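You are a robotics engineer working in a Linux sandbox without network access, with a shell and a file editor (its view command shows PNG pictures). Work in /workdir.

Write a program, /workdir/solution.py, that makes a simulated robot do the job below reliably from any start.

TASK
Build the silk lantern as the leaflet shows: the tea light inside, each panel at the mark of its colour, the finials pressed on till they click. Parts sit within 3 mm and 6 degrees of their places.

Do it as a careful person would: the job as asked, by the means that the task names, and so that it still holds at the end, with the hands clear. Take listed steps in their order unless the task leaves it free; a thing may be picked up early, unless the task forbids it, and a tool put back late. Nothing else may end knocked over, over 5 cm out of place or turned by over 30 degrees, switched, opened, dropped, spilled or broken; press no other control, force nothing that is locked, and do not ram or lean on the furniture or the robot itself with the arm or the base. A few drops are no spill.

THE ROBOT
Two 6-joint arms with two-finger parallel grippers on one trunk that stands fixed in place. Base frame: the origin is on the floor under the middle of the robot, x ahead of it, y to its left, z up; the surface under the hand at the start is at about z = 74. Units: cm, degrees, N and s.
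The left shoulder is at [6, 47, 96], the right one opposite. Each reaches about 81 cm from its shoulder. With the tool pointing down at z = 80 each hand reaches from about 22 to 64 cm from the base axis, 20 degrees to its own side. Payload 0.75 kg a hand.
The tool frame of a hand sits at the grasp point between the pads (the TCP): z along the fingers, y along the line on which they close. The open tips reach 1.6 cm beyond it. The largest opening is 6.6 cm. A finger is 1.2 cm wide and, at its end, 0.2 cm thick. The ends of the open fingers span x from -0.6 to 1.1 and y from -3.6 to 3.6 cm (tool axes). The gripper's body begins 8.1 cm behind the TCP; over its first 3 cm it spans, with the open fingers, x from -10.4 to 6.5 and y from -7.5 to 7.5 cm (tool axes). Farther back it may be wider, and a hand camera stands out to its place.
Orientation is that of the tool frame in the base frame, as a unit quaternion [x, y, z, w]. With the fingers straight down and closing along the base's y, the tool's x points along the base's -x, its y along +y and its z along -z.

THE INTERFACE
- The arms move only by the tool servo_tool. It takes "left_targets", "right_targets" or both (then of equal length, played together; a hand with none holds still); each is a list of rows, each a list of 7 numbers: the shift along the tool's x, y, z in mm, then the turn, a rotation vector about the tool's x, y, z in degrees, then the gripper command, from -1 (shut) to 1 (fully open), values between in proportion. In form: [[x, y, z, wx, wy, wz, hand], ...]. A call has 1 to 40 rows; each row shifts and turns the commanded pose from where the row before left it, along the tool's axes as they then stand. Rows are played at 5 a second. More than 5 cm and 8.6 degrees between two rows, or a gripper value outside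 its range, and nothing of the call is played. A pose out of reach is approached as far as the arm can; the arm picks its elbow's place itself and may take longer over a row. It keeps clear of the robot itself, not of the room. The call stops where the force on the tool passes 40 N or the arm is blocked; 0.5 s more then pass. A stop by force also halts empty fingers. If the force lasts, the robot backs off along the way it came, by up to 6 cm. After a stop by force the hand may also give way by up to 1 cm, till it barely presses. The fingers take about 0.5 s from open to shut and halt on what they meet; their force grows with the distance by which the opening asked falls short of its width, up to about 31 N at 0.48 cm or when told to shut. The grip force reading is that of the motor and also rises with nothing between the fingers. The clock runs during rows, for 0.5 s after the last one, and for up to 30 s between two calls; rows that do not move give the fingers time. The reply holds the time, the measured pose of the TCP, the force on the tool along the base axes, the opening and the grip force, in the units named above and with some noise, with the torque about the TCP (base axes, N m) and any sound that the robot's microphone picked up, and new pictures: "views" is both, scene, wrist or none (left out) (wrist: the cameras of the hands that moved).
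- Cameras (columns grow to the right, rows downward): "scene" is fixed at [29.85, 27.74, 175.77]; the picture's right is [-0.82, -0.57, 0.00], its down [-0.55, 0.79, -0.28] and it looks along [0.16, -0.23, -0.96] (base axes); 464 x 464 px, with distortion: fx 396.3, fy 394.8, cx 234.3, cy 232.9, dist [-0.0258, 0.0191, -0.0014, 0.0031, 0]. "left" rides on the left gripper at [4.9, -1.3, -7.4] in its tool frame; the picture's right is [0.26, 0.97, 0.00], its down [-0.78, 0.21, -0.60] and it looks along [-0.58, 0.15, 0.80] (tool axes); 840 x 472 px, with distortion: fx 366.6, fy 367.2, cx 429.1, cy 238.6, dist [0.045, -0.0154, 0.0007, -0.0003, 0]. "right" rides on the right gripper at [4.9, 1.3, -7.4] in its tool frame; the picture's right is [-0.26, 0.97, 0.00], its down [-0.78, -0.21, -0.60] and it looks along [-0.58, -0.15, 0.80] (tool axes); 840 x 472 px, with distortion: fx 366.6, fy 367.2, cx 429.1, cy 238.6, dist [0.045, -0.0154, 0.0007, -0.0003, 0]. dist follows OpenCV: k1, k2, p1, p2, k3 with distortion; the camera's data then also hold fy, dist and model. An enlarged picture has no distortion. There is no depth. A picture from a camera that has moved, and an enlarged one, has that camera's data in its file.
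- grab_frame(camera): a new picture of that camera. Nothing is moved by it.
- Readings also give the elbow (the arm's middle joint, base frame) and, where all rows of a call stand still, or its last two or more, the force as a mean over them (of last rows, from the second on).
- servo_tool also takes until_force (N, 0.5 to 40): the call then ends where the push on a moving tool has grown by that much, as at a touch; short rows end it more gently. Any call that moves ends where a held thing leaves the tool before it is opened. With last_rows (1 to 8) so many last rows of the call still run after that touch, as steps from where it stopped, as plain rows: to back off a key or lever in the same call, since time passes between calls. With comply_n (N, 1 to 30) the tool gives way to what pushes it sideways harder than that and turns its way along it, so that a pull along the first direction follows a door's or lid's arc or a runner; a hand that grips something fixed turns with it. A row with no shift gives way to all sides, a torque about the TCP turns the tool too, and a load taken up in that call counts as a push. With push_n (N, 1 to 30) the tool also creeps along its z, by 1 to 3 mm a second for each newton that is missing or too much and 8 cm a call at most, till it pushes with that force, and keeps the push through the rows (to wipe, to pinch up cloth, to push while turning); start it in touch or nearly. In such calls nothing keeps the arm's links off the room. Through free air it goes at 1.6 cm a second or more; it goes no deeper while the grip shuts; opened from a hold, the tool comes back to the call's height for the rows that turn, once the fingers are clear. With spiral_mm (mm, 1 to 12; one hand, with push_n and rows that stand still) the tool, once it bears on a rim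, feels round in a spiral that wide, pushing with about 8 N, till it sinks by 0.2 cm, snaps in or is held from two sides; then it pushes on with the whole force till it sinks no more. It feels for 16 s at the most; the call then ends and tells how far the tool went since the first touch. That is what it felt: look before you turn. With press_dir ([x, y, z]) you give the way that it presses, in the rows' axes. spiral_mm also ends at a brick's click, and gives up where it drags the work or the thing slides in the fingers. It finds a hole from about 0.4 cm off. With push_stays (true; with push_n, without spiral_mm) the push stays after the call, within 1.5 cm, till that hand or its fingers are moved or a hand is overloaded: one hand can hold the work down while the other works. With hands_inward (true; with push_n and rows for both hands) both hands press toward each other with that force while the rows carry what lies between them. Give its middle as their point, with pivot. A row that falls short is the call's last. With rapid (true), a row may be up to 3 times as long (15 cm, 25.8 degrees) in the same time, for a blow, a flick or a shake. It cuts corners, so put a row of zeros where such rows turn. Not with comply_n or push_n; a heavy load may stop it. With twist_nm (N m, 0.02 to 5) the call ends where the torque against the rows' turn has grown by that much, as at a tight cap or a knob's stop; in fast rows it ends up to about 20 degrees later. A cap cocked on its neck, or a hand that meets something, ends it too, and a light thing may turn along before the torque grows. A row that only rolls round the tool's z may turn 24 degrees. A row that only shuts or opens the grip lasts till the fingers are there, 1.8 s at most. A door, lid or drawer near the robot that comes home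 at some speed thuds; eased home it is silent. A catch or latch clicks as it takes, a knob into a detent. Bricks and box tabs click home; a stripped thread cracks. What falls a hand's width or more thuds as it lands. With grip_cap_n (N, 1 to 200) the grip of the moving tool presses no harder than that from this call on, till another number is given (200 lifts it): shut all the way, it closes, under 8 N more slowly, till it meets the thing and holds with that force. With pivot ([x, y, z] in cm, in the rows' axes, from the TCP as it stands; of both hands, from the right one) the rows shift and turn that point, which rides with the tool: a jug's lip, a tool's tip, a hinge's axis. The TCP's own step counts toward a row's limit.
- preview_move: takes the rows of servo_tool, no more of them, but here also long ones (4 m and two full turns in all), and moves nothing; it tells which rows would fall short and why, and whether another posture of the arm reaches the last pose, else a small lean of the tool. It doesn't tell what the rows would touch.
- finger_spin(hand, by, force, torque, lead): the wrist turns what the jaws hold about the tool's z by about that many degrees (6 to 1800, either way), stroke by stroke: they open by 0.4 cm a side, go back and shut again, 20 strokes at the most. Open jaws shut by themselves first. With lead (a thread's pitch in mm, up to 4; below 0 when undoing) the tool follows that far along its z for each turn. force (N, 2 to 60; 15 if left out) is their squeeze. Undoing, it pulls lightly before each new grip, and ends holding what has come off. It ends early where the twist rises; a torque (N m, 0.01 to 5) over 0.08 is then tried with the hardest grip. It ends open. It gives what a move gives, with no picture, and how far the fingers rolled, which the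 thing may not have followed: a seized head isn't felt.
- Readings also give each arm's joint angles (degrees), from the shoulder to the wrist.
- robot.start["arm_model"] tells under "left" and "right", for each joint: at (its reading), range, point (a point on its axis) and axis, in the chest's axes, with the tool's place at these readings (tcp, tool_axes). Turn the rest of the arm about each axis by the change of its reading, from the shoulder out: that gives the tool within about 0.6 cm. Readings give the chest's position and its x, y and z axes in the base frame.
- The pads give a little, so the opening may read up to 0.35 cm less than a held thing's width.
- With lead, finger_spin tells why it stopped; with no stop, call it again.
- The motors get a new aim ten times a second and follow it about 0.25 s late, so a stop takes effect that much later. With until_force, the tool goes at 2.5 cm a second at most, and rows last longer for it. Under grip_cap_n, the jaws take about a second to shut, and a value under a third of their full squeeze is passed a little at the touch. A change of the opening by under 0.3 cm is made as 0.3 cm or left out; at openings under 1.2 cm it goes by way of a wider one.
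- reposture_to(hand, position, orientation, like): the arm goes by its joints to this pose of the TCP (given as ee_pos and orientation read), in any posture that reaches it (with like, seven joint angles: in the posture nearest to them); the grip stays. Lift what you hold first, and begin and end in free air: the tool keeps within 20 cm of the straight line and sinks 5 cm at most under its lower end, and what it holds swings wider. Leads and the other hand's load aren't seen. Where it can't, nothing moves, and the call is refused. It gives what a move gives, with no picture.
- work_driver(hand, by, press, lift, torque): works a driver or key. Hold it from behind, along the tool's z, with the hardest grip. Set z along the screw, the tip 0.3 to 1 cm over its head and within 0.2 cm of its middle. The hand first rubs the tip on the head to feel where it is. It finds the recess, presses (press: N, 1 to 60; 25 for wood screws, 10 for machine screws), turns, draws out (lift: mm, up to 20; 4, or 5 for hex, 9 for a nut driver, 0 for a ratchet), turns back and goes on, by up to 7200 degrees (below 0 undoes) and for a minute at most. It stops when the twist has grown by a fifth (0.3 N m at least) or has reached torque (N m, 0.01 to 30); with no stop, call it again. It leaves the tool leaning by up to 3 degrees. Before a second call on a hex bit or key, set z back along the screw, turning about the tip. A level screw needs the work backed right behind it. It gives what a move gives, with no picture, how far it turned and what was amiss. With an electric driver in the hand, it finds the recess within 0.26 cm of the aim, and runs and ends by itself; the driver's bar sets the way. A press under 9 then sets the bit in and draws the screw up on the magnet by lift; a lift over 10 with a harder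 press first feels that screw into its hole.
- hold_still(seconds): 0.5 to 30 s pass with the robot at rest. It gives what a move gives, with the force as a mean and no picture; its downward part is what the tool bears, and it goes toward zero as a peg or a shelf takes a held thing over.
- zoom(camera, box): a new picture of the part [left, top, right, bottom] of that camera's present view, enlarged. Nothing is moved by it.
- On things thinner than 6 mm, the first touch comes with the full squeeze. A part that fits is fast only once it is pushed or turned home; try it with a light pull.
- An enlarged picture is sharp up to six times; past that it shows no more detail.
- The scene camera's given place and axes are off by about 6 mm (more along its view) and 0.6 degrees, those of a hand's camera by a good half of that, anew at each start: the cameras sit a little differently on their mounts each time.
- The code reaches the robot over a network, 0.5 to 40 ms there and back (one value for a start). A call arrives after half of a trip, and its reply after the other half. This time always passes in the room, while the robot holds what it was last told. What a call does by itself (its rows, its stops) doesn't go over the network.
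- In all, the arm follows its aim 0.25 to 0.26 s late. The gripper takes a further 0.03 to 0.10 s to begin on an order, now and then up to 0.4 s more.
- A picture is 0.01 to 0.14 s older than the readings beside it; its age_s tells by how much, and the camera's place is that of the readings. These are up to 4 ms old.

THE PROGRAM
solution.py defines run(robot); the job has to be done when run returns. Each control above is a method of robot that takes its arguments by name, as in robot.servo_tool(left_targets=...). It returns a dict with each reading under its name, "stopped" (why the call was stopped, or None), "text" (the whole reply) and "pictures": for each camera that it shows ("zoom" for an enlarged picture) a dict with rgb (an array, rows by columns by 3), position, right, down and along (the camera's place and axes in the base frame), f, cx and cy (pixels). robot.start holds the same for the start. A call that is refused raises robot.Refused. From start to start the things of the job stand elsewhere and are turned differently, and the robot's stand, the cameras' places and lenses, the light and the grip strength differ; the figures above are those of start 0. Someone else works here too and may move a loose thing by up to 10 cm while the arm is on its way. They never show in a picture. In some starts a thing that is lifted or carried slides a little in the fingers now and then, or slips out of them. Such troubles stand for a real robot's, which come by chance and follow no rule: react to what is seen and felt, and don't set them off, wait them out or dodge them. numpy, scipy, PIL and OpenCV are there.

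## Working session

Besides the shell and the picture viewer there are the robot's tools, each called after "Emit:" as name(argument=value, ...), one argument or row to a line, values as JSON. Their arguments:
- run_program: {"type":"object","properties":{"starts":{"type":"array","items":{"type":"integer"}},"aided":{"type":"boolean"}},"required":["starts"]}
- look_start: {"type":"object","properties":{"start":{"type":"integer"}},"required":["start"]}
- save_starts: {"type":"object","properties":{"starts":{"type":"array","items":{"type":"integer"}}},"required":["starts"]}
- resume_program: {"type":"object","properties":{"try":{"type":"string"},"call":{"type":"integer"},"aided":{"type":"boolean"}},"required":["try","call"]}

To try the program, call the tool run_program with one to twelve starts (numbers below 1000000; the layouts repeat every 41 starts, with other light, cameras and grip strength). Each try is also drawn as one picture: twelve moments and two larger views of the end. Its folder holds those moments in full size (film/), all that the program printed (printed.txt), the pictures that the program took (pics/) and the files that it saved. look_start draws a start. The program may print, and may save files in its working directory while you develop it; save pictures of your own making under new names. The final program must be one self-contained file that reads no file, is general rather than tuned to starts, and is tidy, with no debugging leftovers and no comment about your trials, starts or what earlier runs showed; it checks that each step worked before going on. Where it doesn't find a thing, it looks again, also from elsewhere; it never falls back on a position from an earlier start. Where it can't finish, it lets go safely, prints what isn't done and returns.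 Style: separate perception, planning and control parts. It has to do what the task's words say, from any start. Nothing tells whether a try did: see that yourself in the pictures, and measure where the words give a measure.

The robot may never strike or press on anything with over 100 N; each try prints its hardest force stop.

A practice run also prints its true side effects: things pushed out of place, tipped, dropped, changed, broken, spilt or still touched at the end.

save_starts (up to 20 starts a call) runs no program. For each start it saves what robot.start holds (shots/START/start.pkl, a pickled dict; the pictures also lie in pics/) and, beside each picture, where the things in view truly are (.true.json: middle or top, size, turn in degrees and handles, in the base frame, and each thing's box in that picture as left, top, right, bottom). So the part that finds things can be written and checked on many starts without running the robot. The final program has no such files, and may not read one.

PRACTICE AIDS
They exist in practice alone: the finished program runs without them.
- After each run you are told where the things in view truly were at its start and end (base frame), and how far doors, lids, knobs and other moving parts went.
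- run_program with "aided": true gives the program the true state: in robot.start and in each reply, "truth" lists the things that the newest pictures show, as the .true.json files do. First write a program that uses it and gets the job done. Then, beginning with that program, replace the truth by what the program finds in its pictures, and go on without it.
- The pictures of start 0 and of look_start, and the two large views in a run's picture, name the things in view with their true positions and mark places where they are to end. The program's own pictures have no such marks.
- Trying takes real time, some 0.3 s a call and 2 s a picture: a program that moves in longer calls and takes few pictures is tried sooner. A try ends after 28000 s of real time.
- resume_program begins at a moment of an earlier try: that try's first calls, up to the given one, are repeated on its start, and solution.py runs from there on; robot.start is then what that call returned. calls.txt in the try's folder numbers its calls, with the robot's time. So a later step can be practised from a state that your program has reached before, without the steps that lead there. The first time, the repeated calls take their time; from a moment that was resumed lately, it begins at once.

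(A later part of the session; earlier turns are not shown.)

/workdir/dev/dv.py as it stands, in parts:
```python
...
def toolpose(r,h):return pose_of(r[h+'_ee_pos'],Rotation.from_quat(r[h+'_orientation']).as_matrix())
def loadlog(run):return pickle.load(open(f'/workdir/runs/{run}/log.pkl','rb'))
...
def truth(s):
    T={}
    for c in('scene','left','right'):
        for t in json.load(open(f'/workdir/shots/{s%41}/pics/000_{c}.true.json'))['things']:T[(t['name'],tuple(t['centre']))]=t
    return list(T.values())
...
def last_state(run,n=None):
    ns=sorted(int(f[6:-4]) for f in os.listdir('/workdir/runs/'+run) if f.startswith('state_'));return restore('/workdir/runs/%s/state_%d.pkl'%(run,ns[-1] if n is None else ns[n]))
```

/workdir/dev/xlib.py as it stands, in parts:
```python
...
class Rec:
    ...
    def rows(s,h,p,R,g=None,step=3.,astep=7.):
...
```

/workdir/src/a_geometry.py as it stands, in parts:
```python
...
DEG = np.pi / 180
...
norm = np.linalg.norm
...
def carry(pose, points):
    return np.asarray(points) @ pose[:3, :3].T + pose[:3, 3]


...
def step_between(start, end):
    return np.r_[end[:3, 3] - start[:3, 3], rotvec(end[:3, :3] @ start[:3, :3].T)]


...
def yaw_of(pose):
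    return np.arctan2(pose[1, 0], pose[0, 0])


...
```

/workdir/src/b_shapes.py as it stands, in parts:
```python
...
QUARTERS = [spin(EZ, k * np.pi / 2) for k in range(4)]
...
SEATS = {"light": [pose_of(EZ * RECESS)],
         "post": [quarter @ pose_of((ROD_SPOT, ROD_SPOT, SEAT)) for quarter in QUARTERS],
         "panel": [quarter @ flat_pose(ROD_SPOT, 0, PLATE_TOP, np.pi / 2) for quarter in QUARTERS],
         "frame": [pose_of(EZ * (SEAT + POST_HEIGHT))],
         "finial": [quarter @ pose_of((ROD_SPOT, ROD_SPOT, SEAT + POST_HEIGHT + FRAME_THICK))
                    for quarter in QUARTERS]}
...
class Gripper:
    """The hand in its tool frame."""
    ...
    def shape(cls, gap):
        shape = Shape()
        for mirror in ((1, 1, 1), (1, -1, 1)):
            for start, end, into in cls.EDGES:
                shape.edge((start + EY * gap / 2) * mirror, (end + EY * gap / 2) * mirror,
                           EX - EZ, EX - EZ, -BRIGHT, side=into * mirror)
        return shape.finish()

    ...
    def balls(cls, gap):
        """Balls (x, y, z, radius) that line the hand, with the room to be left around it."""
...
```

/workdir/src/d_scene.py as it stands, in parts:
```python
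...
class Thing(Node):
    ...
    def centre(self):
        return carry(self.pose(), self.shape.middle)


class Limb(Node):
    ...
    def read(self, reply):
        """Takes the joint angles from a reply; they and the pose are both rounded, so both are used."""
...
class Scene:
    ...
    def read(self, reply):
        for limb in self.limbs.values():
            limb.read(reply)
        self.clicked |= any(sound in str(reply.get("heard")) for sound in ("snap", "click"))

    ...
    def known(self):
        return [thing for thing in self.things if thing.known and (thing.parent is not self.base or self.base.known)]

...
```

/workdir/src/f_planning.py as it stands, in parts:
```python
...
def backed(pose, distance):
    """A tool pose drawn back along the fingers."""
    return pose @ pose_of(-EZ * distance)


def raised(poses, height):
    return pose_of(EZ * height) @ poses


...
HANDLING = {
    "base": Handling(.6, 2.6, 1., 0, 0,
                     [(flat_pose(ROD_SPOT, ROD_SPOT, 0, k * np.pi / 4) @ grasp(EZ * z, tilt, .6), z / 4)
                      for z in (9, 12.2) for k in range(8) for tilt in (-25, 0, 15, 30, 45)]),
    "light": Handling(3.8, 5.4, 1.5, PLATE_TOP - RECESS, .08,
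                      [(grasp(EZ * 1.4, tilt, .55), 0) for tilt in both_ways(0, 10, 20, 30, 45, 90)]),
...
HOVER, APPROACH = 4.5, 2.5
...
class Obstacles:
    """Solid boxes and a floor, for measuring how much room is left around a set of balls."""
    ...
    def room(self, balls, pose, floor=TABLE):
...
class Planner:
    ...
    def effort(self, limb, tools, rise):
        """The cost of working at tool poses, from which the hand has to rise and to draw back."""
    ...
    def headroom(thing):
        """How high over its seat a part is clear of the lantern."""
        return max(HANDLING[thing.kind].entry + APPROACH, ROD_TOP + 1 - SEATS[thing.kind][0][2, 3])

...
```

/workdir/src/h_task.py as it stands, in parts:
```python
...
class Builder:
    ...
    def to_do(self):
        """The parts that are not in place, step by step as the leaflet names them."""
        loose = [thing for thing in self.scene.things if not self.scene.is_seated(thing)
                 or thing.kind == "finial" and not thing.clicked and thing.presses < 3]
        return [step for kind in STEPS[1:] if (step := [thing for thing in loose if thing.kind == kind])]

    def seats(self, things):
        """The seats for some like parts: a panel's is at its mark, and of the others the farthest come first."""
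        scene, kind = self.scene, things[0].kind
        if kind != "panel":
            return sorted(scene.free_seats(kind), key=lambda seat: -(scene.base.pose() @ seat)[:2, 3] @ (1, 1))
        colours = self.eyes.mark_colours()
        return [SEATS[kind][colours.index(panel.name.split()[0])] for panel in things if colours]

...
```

```bash
cd /workdir && cat > tmp/q1.py <<'E'
exec(open('/workdir/dev/dv.py').read())
L=loadlog('030_start5081')
for i in list(range(412,447))+list(range(478,496)):
    n,kw,r=L[i];rows=np.array(kw.get('right_targets',np.zeros((1,7))));R=toolpose(r,'right')[:3,:3]
    print(i,n,len(rows),'sum',(R@rows[:,:3].sum(0)).round(1),rows[:,3:6].sum(0).round(1),{k:v for k,v in kw.items() if 'targets' not in k and k not in('like','orientation')},r['t'],r['right_ee_pos'],r['right_wrist_force'],r['stopped'])
print(L[486][2]['text'])
E
python tmp/q1.py | cut -c1-260
```

```text
412 servo_tool 2 sum [-0.  -0.  -2.9] [0. 0. 0.] {} 724.1 [32.81, 4.28, 95.85] [0.4, 3.0, 2.1] None
413 servo_tool 2 sum [-0. -0. -2.] [0. 0. 0.] {} 725.1 [32.81, 4.26, 95.78] [-1.4, 0.6, 2.2] None
414 servo_tool 2 sum [-0. -0. -2.] [0. 0. 0.] {} 726.0 [32.79, 4.26, 95.59] [-1.1, 4.8, 5.9] None
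415 servo_tool 3 sum [0. 0. 0.] [0. 0. 0.] {'push_n': 8, 'spiral_mm': 5, 'press_dir': [-0.7814196028090711, -0.03115065356346375, 0.6232279206905627]} 734.6 [32.88, 4.16, 87.34] [-2.4, 2.5, 2.4] None
416 reposture_to 1 sum [0. 0. 0.] [0. 0. 0.] {'hand': 'right', 'position': [32.88091748308719, 4.162003078290859, 87.33737987697359]} 735.4 [32.87, 4.14, 87.11] [-0.1, 1.5, 2.6] None
417 servo_tool 1 sum [0. 0. 0.] [0. 0. 0.] {'views': 'wrist'} 736.2 [32.87, 4.13, 87.09] [1.3, 1.6, 2.4] None
418 servo_tool 1 sum [0. 0. 0.] [0. 0. 0.] {'views': 'wrist'} 737.0 [32.86, 4.13, 87.06] [-0.5, 2.0, 1.8] None
419 servo_tool 6 sum [  3.2   0.5 -18.3] [ 3.2  0.5 -2.1] {'until_force': 25} 739.5 [32.94, 4.09, 85.94] [-0.8, 6.3, 5.4] None
420 reposture_to 1 sum [0. 0. 0.] [0. 0. 0.] {'hand': 'right', 'position': [32.943713985653204, 4.096629253182785, 85.93579612860049]} 740.3 [32.94, 4.09, 85.92] [-0.1, -2.7, 2.7] stopped (right hand): the arm was blocked (hand on the robot's body); the comman
421 servo_tool 3 sum [-0.  0. -5.] [0. 0. 0.] {} 741.5 [32.94, 4.1, 85.93] [-3.4, -10.2, 2.7] None
422 servo_tool 3 sum [-0.  0. -5.] [0. 0. 0.] {} 742.6 [32.95, 4.11, 85.93] [-1.6, 1.6, 6.1] None
423 servo_tool 3 sum [-0.  0. -5.] [0. 0. 0.] {} 743.7 [32.94, 4.1, 85.91] [-2.1, 1.1, 7.2] None
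424 servo_tool 3 sum [-0.  0. -5.] [0. 0. 0.] {} 744.9 [32.94, 4.1, 85.91] [-0.8, 1.6, 9.0] None
425 servo_tool 1 sum [0. 0. 0.] [0. 0. 0.] {'views': 'wrist'} 745.6 [32.94, 4.1, 85.91] [-2.0, 1.0, 7.3] None
426 servo_tool 1 sum [0. 0. 0.] [0. 0. 0.] {'views': 'wrist'} 746.5 [32.94, 4.1, 85.91] [-1.8, -0.4, 6.8] None
427 servo_tool 3 sum [-0.  0. -5.] [0. 0. 0.] {} 748.5 [32.94, 4.1, 85.9] [-1.1, -0.1, 7.2] None
428 servo_tool 3 sum [-0.  0. -5.] [0. 0. 0.] {} 749.7 [32.94, 4.1, 85.9] [-1.6, 0.4, 7.5] None
429 servo_tool 3 sum [-0.  0. -5.] [0. 0. 0.] {} 750.8 [32.94, 4.1, 85.9] [-1.0, 0.5, 7.3] None
430 servo_tool 3 sum [-0.  0. -5.] [0. 0. 0.] {} 751.9 [32.95, 4.11, 85.9] [-1.6, -0.6, 6.3] None
431 servo_tool 3 sum [-0.  0. -5.] [0. 0. 0.] {} 753.1 [32.95, 4.11, 85.9] [-1.9, 0.3, 6.7] None
432 servo_tool 3 sum [-0.  0. -5.] [0. 0. 0.] {} 754.2 [32.95, 4.11, 85.9] [-1.1, -1.3, 7.4] None
433 servo_tool 1 sum [0. 0. 0.] [0. 0. 0.] {'views': 'wrist'} 755.0 [32.95, 4.11, 85.9] [-1.4, -0.2, 8.1] None
434 servo_tool 1 sum [0. 0. 0.] [0. 0. 0.] {'views': 'wrist'} 755.8 [32.95, 4.11, 85.9] [-2.4, -0.7, 6.7] None
435 servo_tool 3 sum [-0.  0. -5.] [0. 0. 0.] {} 757.9 [32.95, 4.11, 85.9] [-1.5, -0.9, 7.5] None
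436 servo_tool 3 sum [-0.  0. -5.] [0. 0. 0.] {} 759.0 [32.95, 4.12, 85.9] [-1.1, -0.8, 7.5] None
437 servo_tool 3 sum [-0.  0. -5.] [0. 0. 0.] {} 760.2 [32.95, 4.12, 85.9] [-1.3, -1.3, 7.3] None
438 servo_tool 3 sum [-0.  0. -5.] [0. 0. 0.] {} 761.3 [32.95, 4.12, 85.9] [-2.3, -0.5, 6.9] None
439 servo_tool 3 sum [-0.  0. -5.] [0. 0. 0.] {} 762.4 [32.95, 4.12, 85.9] [-1.1, -0.4, 7.2] None
440 servo_tool 3 sum [-0.  0. -5.] [0. 0. 0.] {} 763.6 [32.95, 4.12, 85.9] [-1.7, -0.1, 6.1] None
441 servo_tool 1 sum [0. 0. 0.] [0. 0. 0.] {'views': 'wrist'} 764.3 [32.95, 4.12, 85.9] [-0.3, -1.2, 7.2] None
442 servo_tool 1 sum [0. 0. 0.] [0. 0. 0.] {'views': 'wrist'} 765.2 [32.95, 4.12, 85.9] [-1.6, -1.3, 6.7] None
443 servo_tool 24 sum [  4.1  -1.5 234. ] [0.8 0.5 3.5] {} 771.3 [33.3, 3.96, 106.51] [-0.3, -1.0, -4.3] None
444 servo_tool 15 sum [ -4.3   3.9 -40. ] [ 0.4  0.1 -4.1] {} 774.9 [32.99, 4.16, 103.08] [2.0, 12.6, 1.1] None
445 servo_tool 1 sum [0. 0. 0.] [0. 0. 0.] {'views': 'wrist'} 775.6 [32.98, 4.19, 103.07] [1.8, 13.4, 1.1] None
446 servo_tool 1 sum [0. 0. 0.] [0. 0. 0.] {'views': 'wrist'} 776.4 [32.94, 4.18, 102.92] [2.0, 13.8, 0.9] None
478 servo_tool 1 sum [-0.1  0.5 -2.5] [0. 0. 0.] {} 825.0 [32.28, 4.42, 96.2] [-1.0, -0.7, 1.6] None
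479 servo_tool 1 sum [-0.1  0.3 -1.3] [0. 0. 0.] {} 825.8 [32.28, 4.42, 96.04] [-0.5, -2.5, 2.7] None
480 servo_tool 2 sum [-0.   0.  -2.4] [0. 0. 0.] {} 826.7 [32.31, 4.49, 95.85] [-0.6, 1.7, 2.9] None
481 servo_tool 2 sum [-0.  0. -2.] [0. 0. 0.] {} 827.6 [32.32, 4.49, 95.75] [0.1, 1.6, 2.5] None
482 servo_tool 2 sum [-0.  0. -2.] [0. 0. 0.] {} 828.6 [32.36, 4.49, 95.63] [-2.5, 1.2, 5.1] None
483 servo_tool 3 sum [ 0.   0.1 -5.8] [0. 0. 0.] {} 829.7 [32.4, 4.5, 95.63] [-1.2, 0.2, 7.4] None
484 servo_tool 1 sum [0. 0. 0.] [0. 0. 0.] {'views': 'wrist'} 830.5 [32.41, 4.51, 95.62] [-1.5, 0.9, 7.1] None
485 servo_tool 1 sum [0. 0. 0.] [0. 0. 0.] {'views': 'wrist'} 831.3 [32.39, 4.52, 95.05] [-0.2, 2.1, 2.2] None
486 servo_tool 5 sum [-2.3  1.4 40.1] [1.3 1.7 2.9] {'until_force': 25} 835.5 [32.45, 4.62, 97.82] [-0.5, -5.4, -1.3] None
487 servo_tool 3 sum [-0.  0. -5.] [0. 0. 0.] {} 836.6 [32.36, 4.71, 97.86] [0.5, -5.2, 0.6] None
488 servo_tool 3 sum [ 0.   0.1 -5. ] [0. 0. 0.] {} 837.8 [32.39, 4.71, 97.73] [0.5, 3.4, 2.3] None
489 servo_tool 3 sum [ 0.   0.1 -5. ] [0. 0. 0.] {} 838.9 [32.38, 4.69, 97.47] [0.9, 1.6, 1.9] None
490 servo_tool 3 sum [ 0.   0.1 -5. ] [0. 0. 0.] {} 840.1 [32.36, 4.66, 97.06] [-0.1, 1.9, 2.8] None
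491 servo_tool 3 sum [ 0.   0.1 -5. ] [0. 0. 0.] {} 841.2 [32.39, 4.68, 96.63] [0.5, 1.9, 3.1] None
492 servo_tool 3 sum [ 0.   0.1 -5. ] [0. 0. 0.] {} 842.4 [32.37, 4.77, 96.01] [-0.3, -1.0, 1.6] None
493 servo_tool 1 sum [0. 0. 0.] [0. 0. 0.] {'views': 'wrist'} 843.1 [32.37, 4.77, 95.99] [0.1, -0.3, 1.5] None
494 servo_tool 1 sum [0. 0. 0.] [0. 0. 0.] {'views': 'wrist'} 843.9 [32.37, 4.76, 95.97] [0.0, -0.5, 1.6] None
495 servo_tool 6 sum [-0.2 -7.1 53. ] [ 3.7 -0.3 -1.1] {'until_force': 25} 849.4 [32.04, 4.25, 98.93] [0.9, 9.9, -0.7] None
t: 835.5
left_ee_pos: [39.07, 13.16, 90.03]
left_orientation: [-0.233, 0.719, -0.315, -0.574]
left_wrist_force: [-0.1, 0.5, 0.2]
left_torque: [-0.01, 0.01, -0.02]
left_finger_gap: 6.6
left_grasp_force: 0.1
left_joint angles: [22.6, 49.4, 0.0, 77.9, 70.7, 101.1, 38.5]
left_elbow: [30.61, 36.7, 110.99]
right_ee_pos: [32.45, 4.62, 97.82]
right_orientation: [0.872, 0.005, 0.49, 0.014]
right_wrist_force: [-0.5, -5.4, -1.3]
right_torque: [0.03, 0.11, 0.06]
right_finger_gap: 2.11
right_grasp_force: 32.8
right_joint angles: [79.8, 39.7, 0.0, 64.0, -60.7, 75.5, -84.6]
right_elbow: [10.18, -23.58, 115.3]
right joints allow a turn about the tool's z of: [260.0, -90.0]
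chest position: [0.0, -0.01, 95.99]
chest axes: [[1.0, 0.0, 0.0], [0.0, 1.0, 0.0], [0.0, 0.0, 1.0]]
stops so far: 1
```

```bash
cd /workdir && cat > tmp/q2.py <<'E'
exec(open('/workdir/dev/dv.py').read())
def why(b,th,tool,opening,rise,floor):
    sc=b.scene;balls=Gripper.balls(opening);out=[]
    poses=[('at',tool),*(('back%.1f'%k,backed(tool,k)) for k in (1.5,3,HOVER)),*(('up%.1f'%h,raised(tool,h)) for h in np.arange(rise,0,-2.5))]
    for nm,p in poses:
        for t in sc.known():
            if t is th:continue
            o=Obstacles([(t.shape.boxes,t.pose())]);o.centres,o.axes,o.halves=o.centres[:-3],o.axes[:-3],o.halves[:-3]
            r=o.room(balls,p,0)
            if r<=0:out.append('%s:%s %.2f'%(nm,t.name,r))
        o=Obstacles([]);r=o.room(balls,p,0)
        if r<=0:out.append('%s:robot %.2f'%(nm,r))
        r=np.min(carry(p,balls[:,:3])[:,2]-balls[:,3])-floor
        if r<=0:out.append('%s:floor %.2f'%(nm,r))
    return out
for r in map(int,sys.argv[1:]):
    b=last_state('030_start%d'%r);sc,pl=b.scene,b.planner;things=b.to_do()[0];th=([t for t in things if t.parent] or things)[0];seat=b.seats(things)[0]
    h=HANDLING[th.kind];g=np.array([a for a,_ in h.grasps]);print('==',r,th.name,th.centre(),'base',sc.base.centre(),yaw_of(sc.base.pose())/DEG,'goal',(sc.base.pose()@seat)[:3,3],'held',bool(th.parent))
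    print([(t.name,t.centre().round(1).tolist()) for t in sc.known() if t.parent is not sc.base])
    for nm,pose,rise in (('pick',th.pose(),h.lift),('put',sc.base.pose()@seat,pl.headroom(th))):
      tools=(pose@th.shape.symmetries)[:,None]@g;floor=(carry(pose,th.shape.point)[:,2]).min()
      for l in sc.limbs.values():
        c=pl.effort(l,tools,rise);seen=set()
        for v,k in zip(*np.unravel_index(np.argsort(c,axis=None),c.shape)):
            if np.isfinite(c[v,k]) and k not in seen:
                seen.add(k);print('  ',nm,l.name,'%.0f:%.1f'%(np.arctan2(-g[k][0,2],-g[k][2,2])/DEG,c[v,k]),why(b,th,tools[v,k],h.opening,rise,floor)[:4])
E
python tmp/q2.py 5050 5070 | cut -c1-220
```

```text
== 5050 finial [ 59.021 -30.66   75.635] base [39.42   2.812 80.334] -76.5446508107794 goal [33.415  6.521 85.726] held False
[('base', [39.4, 2.8, 80.3]), ('finial', [59.0, -30.7, 75.6]), ('finial', [61.2, -33.7, 75.6])]
   pick right -0:0.1 []
   pick right 10:0.2 []
   pick right -10:0.2 []
   pick right 20:0.5 []
   pick right -20:0.5 []
   pick right -32:1.2 []
   pick right 32:1.2 []
   pick right -45:2.3 []
   pick right 45:2.3 []
   put left -0:0.0 ['at:top frame -0.15']
   put left 10:0.1 ['at:top frame -0.15']
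   put left -10:0.1 ['at:top frame -0.15']
   put left 20:0.4 ['at:top frame -0.17']
   put left -20:0.4 ['at:top frame -0.17']
   put left -32:1.1 ['at:top frame -0.17']
   put left 32:1.1 ['at:top frame -0.17']
   put left -45:2.2 ['at:top frame -0.15']
   put left 45:2.2 ['at:top frame -0.15']
   put right -20:0.5 ['at:top frame -0.22']
   put right 20:0.5 ['at:top frame -0.17']
   put right 10:0.8 ['at:top frame -0.11']
   put right -10:0.9 ['at:top frame -0.18']
   put right 32:1.1 ['at:top frame -0.16']
   put right -32:1.1 ['at:top frame -0.16']
   put right -45:2.2 ['at:top frame -0.15']
   put right 45:2.2 ['at:top frame -0.15']
== 5070 top frame [ 43.025 -13.43   76.32 ] base [39.358  8.318 80.322] -105.1008122505079 goal [39.348  8.298 84.897] held False
[('base', [39.4, 8.3, 80.3]), ('top frame', [43.0, -13.4, 76.3]), ('finial', [52.2, -23.3, 75.8]), ('finial', [59.8, -28.2, 75.7]), ('finial', [53.8, -20.0, 75.6]), ('finial', [58.4, -19.2, 75.5])]
   pick right -0:0.0 []
   pick right -0:0.0 []
   pick right -10:0.1 []
   pick right 10:0.1 []
   pick right 10:0.1 []
   pick right -10:0.1 []
   pick right -20:0.4 []
   pick right 20:0.5 []
   pick right -20:0.5 []
   pick right 20:0.5 []
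   pick right -30:1.0 ['at:floor -0.02']
   pick right -30:1.0 ['at:floor -0.08']
   pick right 30:1.0 ['at:floor -0.08']
   pick right 30:1.0 ['at:floor -0.02']
   put left -0:0.0 []
   put left -0:0.0 []
   put left 10:0.1 []
   put left -10:0.1 []
   put left -10:0.1 []
   put left 10:0.1 []
   put left 20:0.4 []
   put left -20:0.4 []
   put left 20:0.4 []
   put left -20:0.5 []
   put left 30:1.0 ['at:floor -0.05']
   put left -30:1.0 ['at:floor -0.05']
   put left -30:1.0 ['at:floor -0.04']
   put left 30:1.0 ['at:floor -0.04']
   put right -20:0.8 ['at:floor -0.00']
   put right -30:1.0 ['at:floor -0.05']
   put right 30:1.3 ['at:floor -0.05']
   put right -30:1.3 ['at:floor -0.05']
   put right 30:1.5 ['at:floor -0.05']
   put right 20:1.6 ['at:floor -0.00']
   put right 20:2.1 ['at:floor -0.03']
   put right -20:2.3 ['at:floor -0.03']
```

View /workdir/runs/030_start5081/film/07_821s.png

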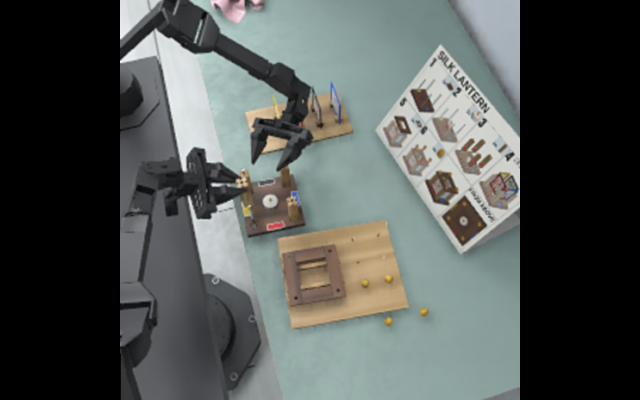

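```bash
cd /workdir && grep -E "RESULT|PRESSED|TROUBLE|PLAN|entered|lowered|slid|STOP|search|DRAW|TEXT" runs/030_start5050/notes.txt | cut -c1-150 | tail -32 | head -24; cat > tmp/q3.py <<'E'
exec(open('/workdir/dev/dv.py').read())
import glob
for n in range(-16,0):
    b=last_state('030_start5050',n);sc=b.scene
    if sc.frame.parent is sc.base:
        s=[step_between(SEATS['frame'][0],sc.frame.local@q) for q in QUARTERS];s=min(s,key=lambda v:norm(v[3:]));print(n,np.r_[s[:3]*10,s[3:]/DEG].round(1))
have={}
for d in sorted(glob.glob('runs/*_start*')):
    ns=sorted(int(f[6:-4]) for f in os.listdir(d) if f.startswith('state_'))
    if ns:have.setdefault(int(d.split('start')[-1])%41,[]).append((d[5:],ns[0]))
for k in range(41):print(k,have.get(k,[])[-2:])
print([t['name'] for t in truth(7)])
E
python tmp/q3.py; du -sh runs; df -h /workdir | tail -1
```

```text
533 t881.3 RESULT False black panel [ 1.35 -0.39  0.3 ] []
533 t881.3 PLAN blue panel [62.34 20.18 79.27] left tilt 30.0 [1.68 0.   8.89] 0 4.28
581 t950.6 entered [ 0.1 -1.5 -9.5 -0.4 -0.2  0.1] [ 0.51 -0.25  2.39]
590 t962.8 lowered [-0.6  0.9  0.5  0.1  0.8  0. ] [-0.02  1.41 11.24]
595 t969.5 RESULT False blue panel [0.51 0.53 0.54] []
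595 t969.5 PLAN top frame [ 42.55 -26.72  76.36] right tilt -0.0 [ 0.3 -5.1  1.8] 0 0.48
638 t1034.7 entered [ 0.2 -0.5 -6.7  0.4 -0.2  0.2] [5.66 9.42 0.41]
645 t1041.9 lowered [ 0.6  0.   0.5  0.1 -0.5  0.2] [4.39 8.38 6.52]
650 t1047.7 RESULT False top frame [ 0.27 -0.16  0.27] []
688 t1152.4 PLAN finial [ 53.25 -33.8   75.64] right tilt -32.0 [-0.33  0.    2.  ] 0 2.5
742 t1232.9 STOPPED stopped in row 3 (right hand): it sank and bears again, or is held from two sides; the commanded pose is now the measured one
742 t1232.9 TEXT the right tool went since the first touch: [0.0, 0.0, -0.62]
745 t1235.2 entered [ 0.1 -0.  -7.7 -5.   2.9  1.2] [-1.39 -2.36  8.11]
753 t1243.5 lowered [ 1.   1.7  1.7 -4.7  2.6  1.3] [-3.5  -4.77 11.81]
756 t1247.8 TEXT heard: snap
761 t1252.6 RESULT True finial [0.07 0.51 0.15] []
761 t1252.6 PLAN finial [ 54.84 -29.47  75.64] right tilt -32.0 [-0.33  0.    2.  ] 0 2.3
807 t1319.5 STOPPED stopped in row 3 (right hand): it sank and bears again, or is held from two sides; the commanded pose is now the measured one
807 t1319.5 TEXT the right tool went since the first touch: [-0.09, -0.16, -0.68]
809 t1321.0 entered [-1.9 -0.4 -6.6  0.7 -0.   0.5] [-0.55 -0.53  5.94]
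813 t1325.0 lowered [-1.6 -0.3  2.6  0.5  0.2  0.7] [-1.7  -2.84 13.22]
815 t1327.3 TEXT heard: snap
819 t1331.3 RESULT True finial [0.14 0.19 0.14] []
819 t1331.3 TROUBLE no way to bring a finial to its place
-7 [ 0.2  0.2 -0.2 -0.1 -0.2  0.2]
-6 [ 0.2  0.2 -0.2 -0.1 -0.2  0.2]
-5 [ 0.2  0.2 -0.2 -0.1 -0.2  0.2]
-4 [ 0.2  0.2 -0.2 -0.1 -0.2  0.2]
-3 [ 0.2  0.2 -0.2 -0.1 -0.2  0.2]
-2 [-0.4 -0.1 -0.1  0.2  0.1  0.1]
-1 [ 0.   0.1  1.6 -1.4  0.6 -0.2]
0 [('025_start1025', 39), ('026_start0', 40)]
1 []
2 [('028_start2', 27), ('029_start5004', 39)]
3 []
4 [('030_start5047', 28)]
5 [('026_start5', 39), ('028_start5', 28)]
6 [('028_start6', 28), ('029_start5008', 29)]
7 [('029_start5009', 27), ('030_start5050', 27)]
8 []
9 [('026_start2510', 64), ('030_start5052', 27)]
10 []
11 []
12 [('028_start12', 47), ('029_start5014', 32)]
13 []
14 []
15 [('026_start1532', 52), ('028_start15', 51)]
16 []
17 []
18 []
19 []
20 []
21 []
22 []
23 []
24 [('028_start24', 39), ('029_start5026', 39)]
25 []
26 []
27 [('030_start5070', 41)]
28 []
29 []
30 [('030_start5073', 40)]
31 []
32 []
33 [('029_start5035', 39), ('030_start5076', 58)]
34 [('029_start5036', 26), ('030_start5077', 26)]
35 []
36 [('029_start5038', 40), ('030_start5079', 40)]
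37 [('029_start5039', 51), ('030_start5080', 39)]
38 [('030_start5081', 39)]
39 []
40 []
['lantern base', 'grooved post', 'grooved post', 'grooved post', 'grooved post', 'battery tea light', 'red silk panel', 'blue silk panel', 'black silk panel', 'yellow silk panel', 'lantern top frame', 'gold finial', 'gold finial', 'gold finial', 'gold finial', 'panel board']
45G	runs
/dev/vda        252G   46G   36G  57% /
```

```bash
cd /workdir && for d in runs/0[01]*_start* runs/02[0-7]_start*; do find $d -name "raw_*.png" -delete -o -name "fit_*.jpg" -delete; rm -rf $d/pics; done; du -sh runs; grep -E "RESULT|PRESSED|TROUBLE|PLAN|entered|lowered|slid|STOP|search|DRAW|TEXT" runs/030_start5076/notes.txt | cut -c1-150 | awk '$1>640' | head -60; python tmp/q2.py 5076 | cut -c1-220
```

```text
41G	runs
644 t1143.7 lowered [-0.1 -1.1  1.  -0.4 -0.5 -0.4] [ 2.46 -3.39 13.55]
649 t1149.7 RESULT False yellow panel [1.42 1.07 0.65] []
649 t1149.7 PLAN top frame [ 41.5  -26.57  76.38] right tilt -0.0 [0.3 5.1 1.8] 0 0.03
691 t1213.7 entered [ 0.7  0.4 -6.3  1.6 -0.6  0.1] [2.27 3.22 0.97]
697 t1220.6 lowered [ 0.8  0.5  3.1  1.9 -0.4  0.2] [-5.34 -5.73 10.05]
700 t1224.2 lowered [ 0.7  0.6  1.5  1.  -0.1  0.1] [-0.54 -0.12 17.16]
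705 t1230.0 RESULT False top frame [0.38 0.14 0.14] []
743 t1335.5 PLAN finial [ 46.23 -42.47  75.01] right tilt -20.0 [-0.08  0.    2.  ] 0 1.99
780 t1402.2 entered [-0.2 -0.3 -7.7  0.6 -0.4  0.2] [ 8.   12.78  0.58]
788 t1410.3 lowered [ 0.5  0.3  1.7  1.2 -0.7 -0.1] [5.68 9.01 5.29]
809 t1431.3 RESULT False finial [0.25 1.09 0.21] []
829 t1459.5 TEXT heard: snap
830 t1460.2 PRESSED True left 180.0
832 t1462.6 PLAN finial [ 53.91 -33.94  75.76] right tilt -10.0 [0.12 0.   1.97] 0 0.61
867 t1515.8 entered [-0.3 -0.3 -7.7  0.7 -0.8  0.3] [3.25 3.4  5.69]
873 t1522.2 lowered [ 0.2  0.3  1.4 -0.3  0.1  0.2] [-0.25 -0.07 14.64]
874 t1524.1 TEXT heard: snap
879 t1529.2 RESULT True finial [0.11 1.07 0.15] []
879 t1529.2 PLAN finial [ 60.38 -32.08  75.81] right tilt -10.0 [0.12 0.   1.97] 0 0.79
953 t1623.8 STOPPED stopped in row 3 (right hand): it sank and bears again, or is held from two sides; the commanded pose is now the measured one
953 t1623.8 TEXT the right tool went since the first touch: [-0.05, 0.07, -0.61]
956 t1626.0 entered [  0.   -0.2  -5.3 -10.4   4.4  -0.3] [-0.17 -0.46  7.66]
981 t1650.4 entered [-1.2 -2.4 -6.3 -0.3 -0.2  0.2] [-2.1  -1.95  6.93]
986 t1656.0 lowered [-2.1  0.5  3.5  0.7 -0.7  0.3] [-0.65  0.32 16.76]
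992 t1662.6 lowered [ 0.4  4.8  4.   2.1 -1.4 -0.4] [-3.74 -2.04 24.46]
999 t1671.4 lowered [-0.4  8.8  4.3  2.6 -1.9  0.6] [-5.83 -3.3  32.21]
1046 t1733.6 STOPPED stopped in row 3 (right hand): it sank and bears again, or is held from two sides; the commanded pose is now the measured one
1046 t1733.6 TEXT the right tool went since the first touch: [-0.04, -0.19, -0.53]
1049 t1735.8 entered [-0.1 -0.2 -6.2 -0.5  0.5  0.6] [-0.54 -0.68  7.04]
1054 t1741.1 lowered [-0.2  0.4  3.5  0.2  0.1  0.9] [-1.99 -3.82 14.55]
1059 t1746.6 lowered [ 0.3  5.3  4.2  1.4 -0.4  1. ] [-0.89  0.3  21.62]
1067 t1756.3 lowered [-2.4  5.9  4.9  3.7 -1.4  2.2] [-5.87 -6.24 30.22]
1081 t1788.7 TEXT the right tool went since the first touch: [-0.04, -0.54, -0.13]
1084 t1790.9 entered [-1.8 -9.9 -0.2  4.9 -3.4  0.8] [-0.62 -1.32  7.47]
1118 t1852.5 TEXT the right tool went since the first touch: [-0.03, 0.42, -0.32]
1121 t1854.8 entered [ 3.7  2.5 -3.4 -0.9  0.4 -1.3] [-1.56 -3.11  8.47]
1137 t1873.0 entered [ 0.1  0.4 -4.8 -0.5  0.3  0.2] [-0.91 -2.71  6.94]
1140 t1876.8 lowered [-0.3  0.6  4.9 -1.1  0.8  0.6] [ 1.39  4.54 14.06]
1146 t1884.2 lowered [ 1.6  6.4  5.2  1.5 -1.   0.5] [ 0.53  3.26 22.16]
1152 t1891.8 lowered [ 2.5  5.3  5.5  3.7 -2.3  1. ] [-0.41  3.42 31.37]
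1153 t1895.7 TROUBLE the finial does not go in
1153 t1895.7 TROUBLE no way to bring a finial to its place
1153 t1895.7 TROUBLE no way to bring a finial to its place
1153 t1895.7 TROUBLE no way to bring a finial to its place
1153 t1895.7 TROUBLE no way to bring a finial to its place
1153 t1895.7 TROUBLE no way to bring a finial to its place
1153 t1895.7 TROUBLE no way to bring a finial to its place
1153 t1895.7 TROUBLE no way to bring a finial to its place
1153 t1895.7 TROUBLE no way to bring a finial to its place
== 5076 finial [32.073 10.886 90.427] base [35.353  4.539 80.367] -14.249049812662067 goal [31.744 10.628 85.732] held True
[('base', [35.4, 4.5, 80.4]), ('finial', [32.1, 10.9, 90.4]), ('finial', [61.4, -40.9, 74.8])]
   pick left -0:0.0 []
   pick left 10:0.0 []
   pick left -10:0.0 []
   pick left -20:0.3 []
   pick left 20:0.3 []
   pick left -32:0.9 []
   pick left 32:0.9 []
   pick left -45:1.9 []
   pick left 45:1.9 []
   pick left 65:4.1 ['at:floor -3.43', 'back1.5:floor -2.70', 'back3.0:floor -1.97', 'back4.5:floor -1.25']
   pick left -65:4.1 ['at:floor -0.89', 'back1.5:floor -0.16']
   pick right -20:0.8 []
   pick right 20:0.9 []
   pick right 32:1.4 []
   pick right -32:1.4 []
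   pick right 45:2.5 []
   pick right -45:2.5 []
   put left -0:0.0 ['at:top frame -0.06']
   put left 10:0.1 ['at:top frame -0.08']
   put left -10:0.1 ['at:top frame -0.08']
   put left 20:0.4 ['at:top frame -0.10']
   put left -20:0.4 ['at:top frame -0.10']
   put left 32:1.1 ['at:top frame -0.09']
   put left -32:1.1 ['at:top frame -0.09']
   put left -45:2.2 ['at:top frame -0.09']
   put left 45:2.2 ['at:top frame -0.09']
   put right -20:0.8 ['at:top frame -0.02']
   put right 20:0.8 ['at:top frame -0.06']
   put right -32:1.2 ['at:top frame -0.06']
   put right 32:1.2 ['at:top frame -0.06']
   put right 45:2.3 ['at:top frame -0.06']
   put right -45:2.3 ['at:top frame -0.06']
```

```bash
cd /workdir && awk '$1>=879 && $1<=1000' runs/030_start5076/notes.txt | grep -v " home " | cut -c1-150 | sed -n 8,100p; cat dev/sh.py
```

```text
879 t1529.2 CHECKPOINT 
879 t1529.2 PLAN finial [ 60.38 -32.08  75.81] right tilt -10.0 [0.12 0.   1.97] 0 0.79
882 t1540.7   fit finial m 0.78 seen 257 like 0.95 sur 0 [ 0.1 -0.2 -0.5 -0.   0.2 -0. ]
882 t1540.7 drift [ 0.01 -0.   -0.02] [-0.  0. -0.]
884 t1543.2   fit finial m 0.71 seen 312 like 0.86 sur 0 [-0.   0.1  0.1 -0.1  0.2 -0. ]
884 t1543.2 drift [ 0.01  0.   -0.01] [-0.  0. -0.]
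885 t1544.6 reach [-1.8 -0.  -6.6] [-8.9 -2.8  2.7]
886 t1545.5 reach [-3.  -0.4 -5.9] [ 0.3 -0.3  1.7]
887 t1546.5 reach [-3.4 -1.  -4.6] [3.2 0.1 3.1]
888 t1547.4 reach [-1.6 -0.4 -1.3] [2.2 0.3 2.3]
889 t1548.3 reach [0.  0.1 1.2] [3.5 0.7 1.8]
890 t1549.4 gap 1.65
890 t1549.4 held [-0.5  0.2 -1.5  0.   0.4 -0.1]
891 t1550.9 watch [35.58 14.95 93.45] [-0.35 -0.86 -0.37]
896 t1567.3   fit base m 0.79 seen 972 like 0.51 sur 0 [-0.4  0.1  0.4 -0.2  0.1 -0.1]
896 t1567.3   fit top frame m 0.81 seen 1179 like 0.94 sur 7 [-0.3 -0.1 -0.7 -0.2 -0.   0.3]
896 t1567.3   fit finial m 0.81 seen 117 like 0.84 sur 0 [-0.4 -0.9  0.3 -0.8  0.2  0. ]
896 t1567.3   fit base m 0.73 seen 279 like 0.29 sur 3 [-0.4  0.4  0.3 -0.   0.3 -0.2]
896 t1567.3   fit top frame m 0.80 seen 1839 like 0.92 sur 5 [-0.1 -0.1  0.5 -0.   0.1  0.2]
896 t1567.3   fit finial m 0.89 seen 151 like 0.76 sur 1 [-0.1  0.  -0.4 -0.2  0.4 -0. ]
899 t1570.8   fit base m 0.75 seen 978 like 0.53 sur 7 [ 0.5 -0.2  0.  -0.  -0.   0.2]
899 t1570.8   fit top frame m 0.79 seen 1147 like 0.94 sur 1 [ 0.1 -0.1 -0.2 -0.  -0.  -0. ]
899 t1570.8   fit finial m 0.79 seen 120 like 0.84 sur 1 [ 0.3 -0.1 -0.2  0.2 -0.1  0. ]
899 t1570.8   fit base m 0.69 seen 240 like 0.30 sur 2 [-0.   0.2 -0.3  0.   0.1 -0.1]
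899 t1570.8   fit top frame m 0.72 seen 1917 like 0.92 sur 1 [ 0.1 -0.1 -0.1 -0.   0.  -0. ]
899 t1570.8   fit finial m 0.89 seen 151 like 0.70 sur 0 [ 0.   0.1 -0.2 -0.   0.1  0. ]
930 t1599.0 thread [ 0.9 -0.5 -0.8  0.1 -0.1 -0.2] [ 4.8 12.3  0.6] 0.7
931 t1599.9 thread [ 0.7 -0.4 -1.3  0.3 -0.  -0.2] [ 5.1 11.9  1.5] 0.7
932 t1600.8 thread [ 0.7 -0.3 -1.4  0.4 -0.1 -0.1] [ 4.2 11.2  3.6] 0.7
933 t1601.8 thread [ 0.7 -0.4 -1.3  0.5 -0.1 -0.1] [ 4.2 10.5  3.5] 0.7
934 t1602.7 thread [ 0.5 -0.2 -1.4  0.8 -0.3 -0.1] [3.8 9.8 2.5] 0.7
938 t1607.1   fit base m 0.75 seen 1006 like 0.53 sur 1 [ 0.2 -0.1 -0.   0.   0.1  0.3]
938 t1607.1   fit top frame m 0.77 seen 1179 like 0.94 sur 4 [-0.5  0.1 -0.1  0.   0.1 -0.5]
938 t1607.1   fit finial m 0.76 seen 114 like 0.85 sur 0 [-0.4 -0.5 -0.5  0.7 -0.7  0. ]
938 t1607.1   fit base m 0.82 seen 198 like 0.33 sur 3 [-0.2  0.4 -0.3 -0.1  0.1 -0.3]
938 t1607.1   fit top frame m 0.74 seen 1829 like 0.92 sur 5 [-0.  -0.2  0.6 -0.2 -0.1  0.2]
938 t1607.1   fit finial m 0.90 seen 154 like 0.69 sur 0 [ 0.1  0.1  0.  -0.5  0.3  0. ]
950 t1617.6 thread [ 0.4 -0.2 -0.1 -0.7  0.4 -0.1] [0.9 4.9 2.8] 2.0
951 t1618.5 thread [ 0.8  0.3 -0.8 -0.6  0.3 -0.1] [-0.8  0.   4.2] 2.0
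952 t1619.4 thread [ 0.8  0.4 -0.9 -0.5  0.3 -0.1] [-0.4  0.3  8.7] 2.0
953 t1623.8 STOPPED stopped in row 3 (right hand): it sank and bears again, or is held from two sides; the commanded pose is now the measured one
953 t1623.8 TEXT the right tool went since the first touch: [-0.05, 0.07, -0.61]
956 t1626.0   fit base m 0.75 seen 880 like 0.56 sur 0 [ 0.1 -0.6  0.1 -0.   0.   0.1]
956 t1626.0   fit top frame m 0.77 seen 1018 like 0.92 sur 1 [-0.2 -0.4 -0.2  0.   0.1  0.5]
956 t1626.0   fit finial m 0.84 seen 117 like 0.94 sur 15 [-0.8 -2.4  1.2 -9.7  4.9  0. ]
956 t1626.0   fit base m 0.68 seen 251 like 0.52 sur 3 [-0.6  0.2  0.1 -0.  -0.   0. ]
956 t1626.0   fit top frame m 0.76 seen 1599 like 0.82 sur 5 [-0.  -0.3  0.7  0.3  0.2  0.1]
956 t1626.0   fit finial m 0.91 seen 106 like 0.55 sur 5 [ 0.2  0.   0.5 -2.8  0.3 -0. ]
956 t1626.0 entered [  0.   -0.2  -5.3 -10.4   4.4  -0.3] [-0.17 -0.46  7.66]
960 t1632.5   fit base m 0.74 seen 966 like 0.58 sur 13 [-0.5 -0.3  0.2 -0.   0.   0.1]
960 t1632.5   fit top frame m 0.77 seen 1162 like 0.94 sur 4 [-0.3  0.  -0.1 -0.1 -0.1  0.2]
960 t1632.5   fit finial m 0.86 seen 111 like 0.83 sur 0 [ 0.1 -0.6 -0.1 -0.3 -0.  -0. ]
960 t1632.5   fit base m 0.65 seen 122 like 0.50 sur 0 [-0.3  0.1 -0.1  0.   0.1  0.1]
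960 t1632.5   fit top frame m 0.90 seen 1606 like 0.83 sur 7 [ 0.4  0.4  0.1 -0.  -0.2 -0.1]
960 t1632.5   fit finial m 0.94 seen 106 like 0.42 sur 1 [-0.  -0.2 -0.  -0.5 -0.1 -0.1]
977 t1646.9 thread [-0.4 -0.3 -1.8  0.  -0.3 -0.1] [-0.7  1.2  2.4] 2.6
978 t1647.8 thread [ 0.1 -0.  -4.1  0.1 -0.4 -0. ] [0.  2.9 2.1] 2.6
981 t1650.4   fit base m 0.76 seen 907 like 0.61 sur 0 [-0.1 -0.2  0.1 -0.   0.   0.1]
981 t1650.4   fit top frame m 0.77 seen 1069 like 0.93 sur 1 [-0.1 -0.  -0.3 -0.2  0.   0. ]
981 t1650.4   fit finial m 0.77 seen 105 like 0.82 sur 1 [-0.1 -0.7  0.2 -0.9  0.7  0.1]
981 t1650.4   fit top frame m 0.79 seen 1740 like 0.73 sur 22 [ 1.2  2.4 -0.9 -0.1 -0.3 -0.5]
981 t1650.4   fit finial m 0.97 seen 103 like 0.32 sur 0 [ 0.1  0.1 -0.   0.3 -0.5 -0.1]
981 t1650.4 entered [-1.2 -2.4 -6.3 -0.3 -0.2  0.2] [-2.1  -1.95  6.93]
986 t1656.0   fit base m 0.70 seen 875 like 0.63 sur 2 [-0.9 -1.6  0.1 -0.   0.   0.4]
986 t1656.0   fit top frame m 0.77 seen 1122 like 0.93 sur 33 [-1.3  1.8  2.6 -1.9 -0.2  0.8]
986 t1656.0   fit finial m 0.74 seen 105 like 0.84 sur 0 [-0.1 -0.2 -0.5 -0.7  0.4  0. ]
986 t1656.0   fit top frame m 0.76 seen 1769 like 0.72 sur 35 [ 1.6  3.  -0.7  0.3 -0.  -1.1]
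986 t1656.0   fit finial m 0.96 seen 106 like 0.28 sur 1 [ 0.1  0.   0.3  0.7 -0.6 -0.1]
986 t1656.0 lowered [-2.1  0.5  3.5  0.7 -0.7  0.3] [-0.65  0.32 16.76]
992 t1662.6   fit base m 0.61 seen 881 like 0.66 sur 2 [-0.9 -1.9  0.  -0.   0.   0.9]
992 t1662.6   fit top frame m 0.80 seen 1205 like 0.90 sur 54 [ 0.1  0.1  1.  -3.5  0.1 -0.1]
992 t1662.6   fit finial m 0.74 seen 105 like 0.83 sur 0 [-0.3 -0.7 -0.1 -1.2  0.5  0. ]
992 t1662.6   fit base m 0.49 seen 55 like 0.50 sur 0 [ 0. -0.  0. -0.  0.  0.]
992 t1662.6   fit top frame m 0.83 seen 1796 like 0.73 sur 125 [-1.4  3.9  3.6  1.1  0.  -0.2]
992 t1662.6   fit finial m 0.96 seen 103 like 0.22 sur 0 [ 0.1  0.2  0.   0.8 -0.6 -0.1]
992 t1662.6 lowered [ 0.4  4.8  4.   2.1 -1.4 -0.4] [-3.74 -2.04 24.46]
999 t1671.4   fit base m 0.61 seen 891 like 0.74 sur 3 [ 1.1 -1.9 -0.   0.  -0.  -0.7]
999 t1671.4   fit top frame m 0.77 seen 1317 like 0.88 sur 119 [ 0.9  3.4 -1.  -4.5 -0.2 -0.1]
999 t1671.4   fit finial m 0.75 seen 108 like 0.85 sur 1 [-0.1 -0.6 -0.3 -2.3  0.8 -0. ]
999 t1671.4   fit base m 0.37 seen 64 like 0.50 sur 2 [-0.5 -0.1 -0.2 -0.  -0.   0.1]
999 t1671.4   fit top frame m 0.78 seen 1782 like 0.66 sur 149 [-0.6  5.3  3.6  1.5 -0.   0.1]
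999 t1671.4   fit finial m 0.97 seen 77 like 0.20 sur 0 [ 0.1  0.2  0.1  0.3 -0.3 -0.1]
999 t1671.4 lowered [-0.4  8.8  4.3  2.6 -1.9  0.6] [-5.83 -3.3  32.21]
1000 t1675.5 watch [35.77 16.49 91.1 ] [-0.37 -0.92 -0.15]
import sys,glob,cv2,numpy as np
# sh.py run cols scale n1 n2 ... : contact sheet of fit pictures
run,cols,scale=sys.argv[1],int(sys.argv[2]),float(sys.argv[3]);fs=sorted(glob.glob(f'/workdir/runs/{run}/fit_*.jpg'))
if len(sys.argv)>4:
    want=[]
    for a in sys.argv[4:]:
        lo,_,hi=a.partition('-');want+=[f for f in fs if int(lo)<=int(f[-8:-4])<=int(hi or lo)]
    fs=want
ims=[]
for f in fs:
    im=cv2.imread(f);cv2.putText(im,f[-8:-4],(4,460),0,.8,(255,255,0),2);ims.append(im)
ims+=[ims[0]*0]*(-len(ims)%cols);im=np.vstack([np.hstack(ims[i:i+cols]) for i in range(0,len(ims),cols)])
cv2.imwrite('/workdir/tmp/a.png',cv2.resize(im,None,fx=scale,fy=scale,interpolation=cv2.INTER_AREA if scale<1 else cv2.INTER_CUBIC))
```

```bash
cd /workdir && python dev/sh.py 030_start5076 2 1 980-981 998-999
```

```text
(no output)
```

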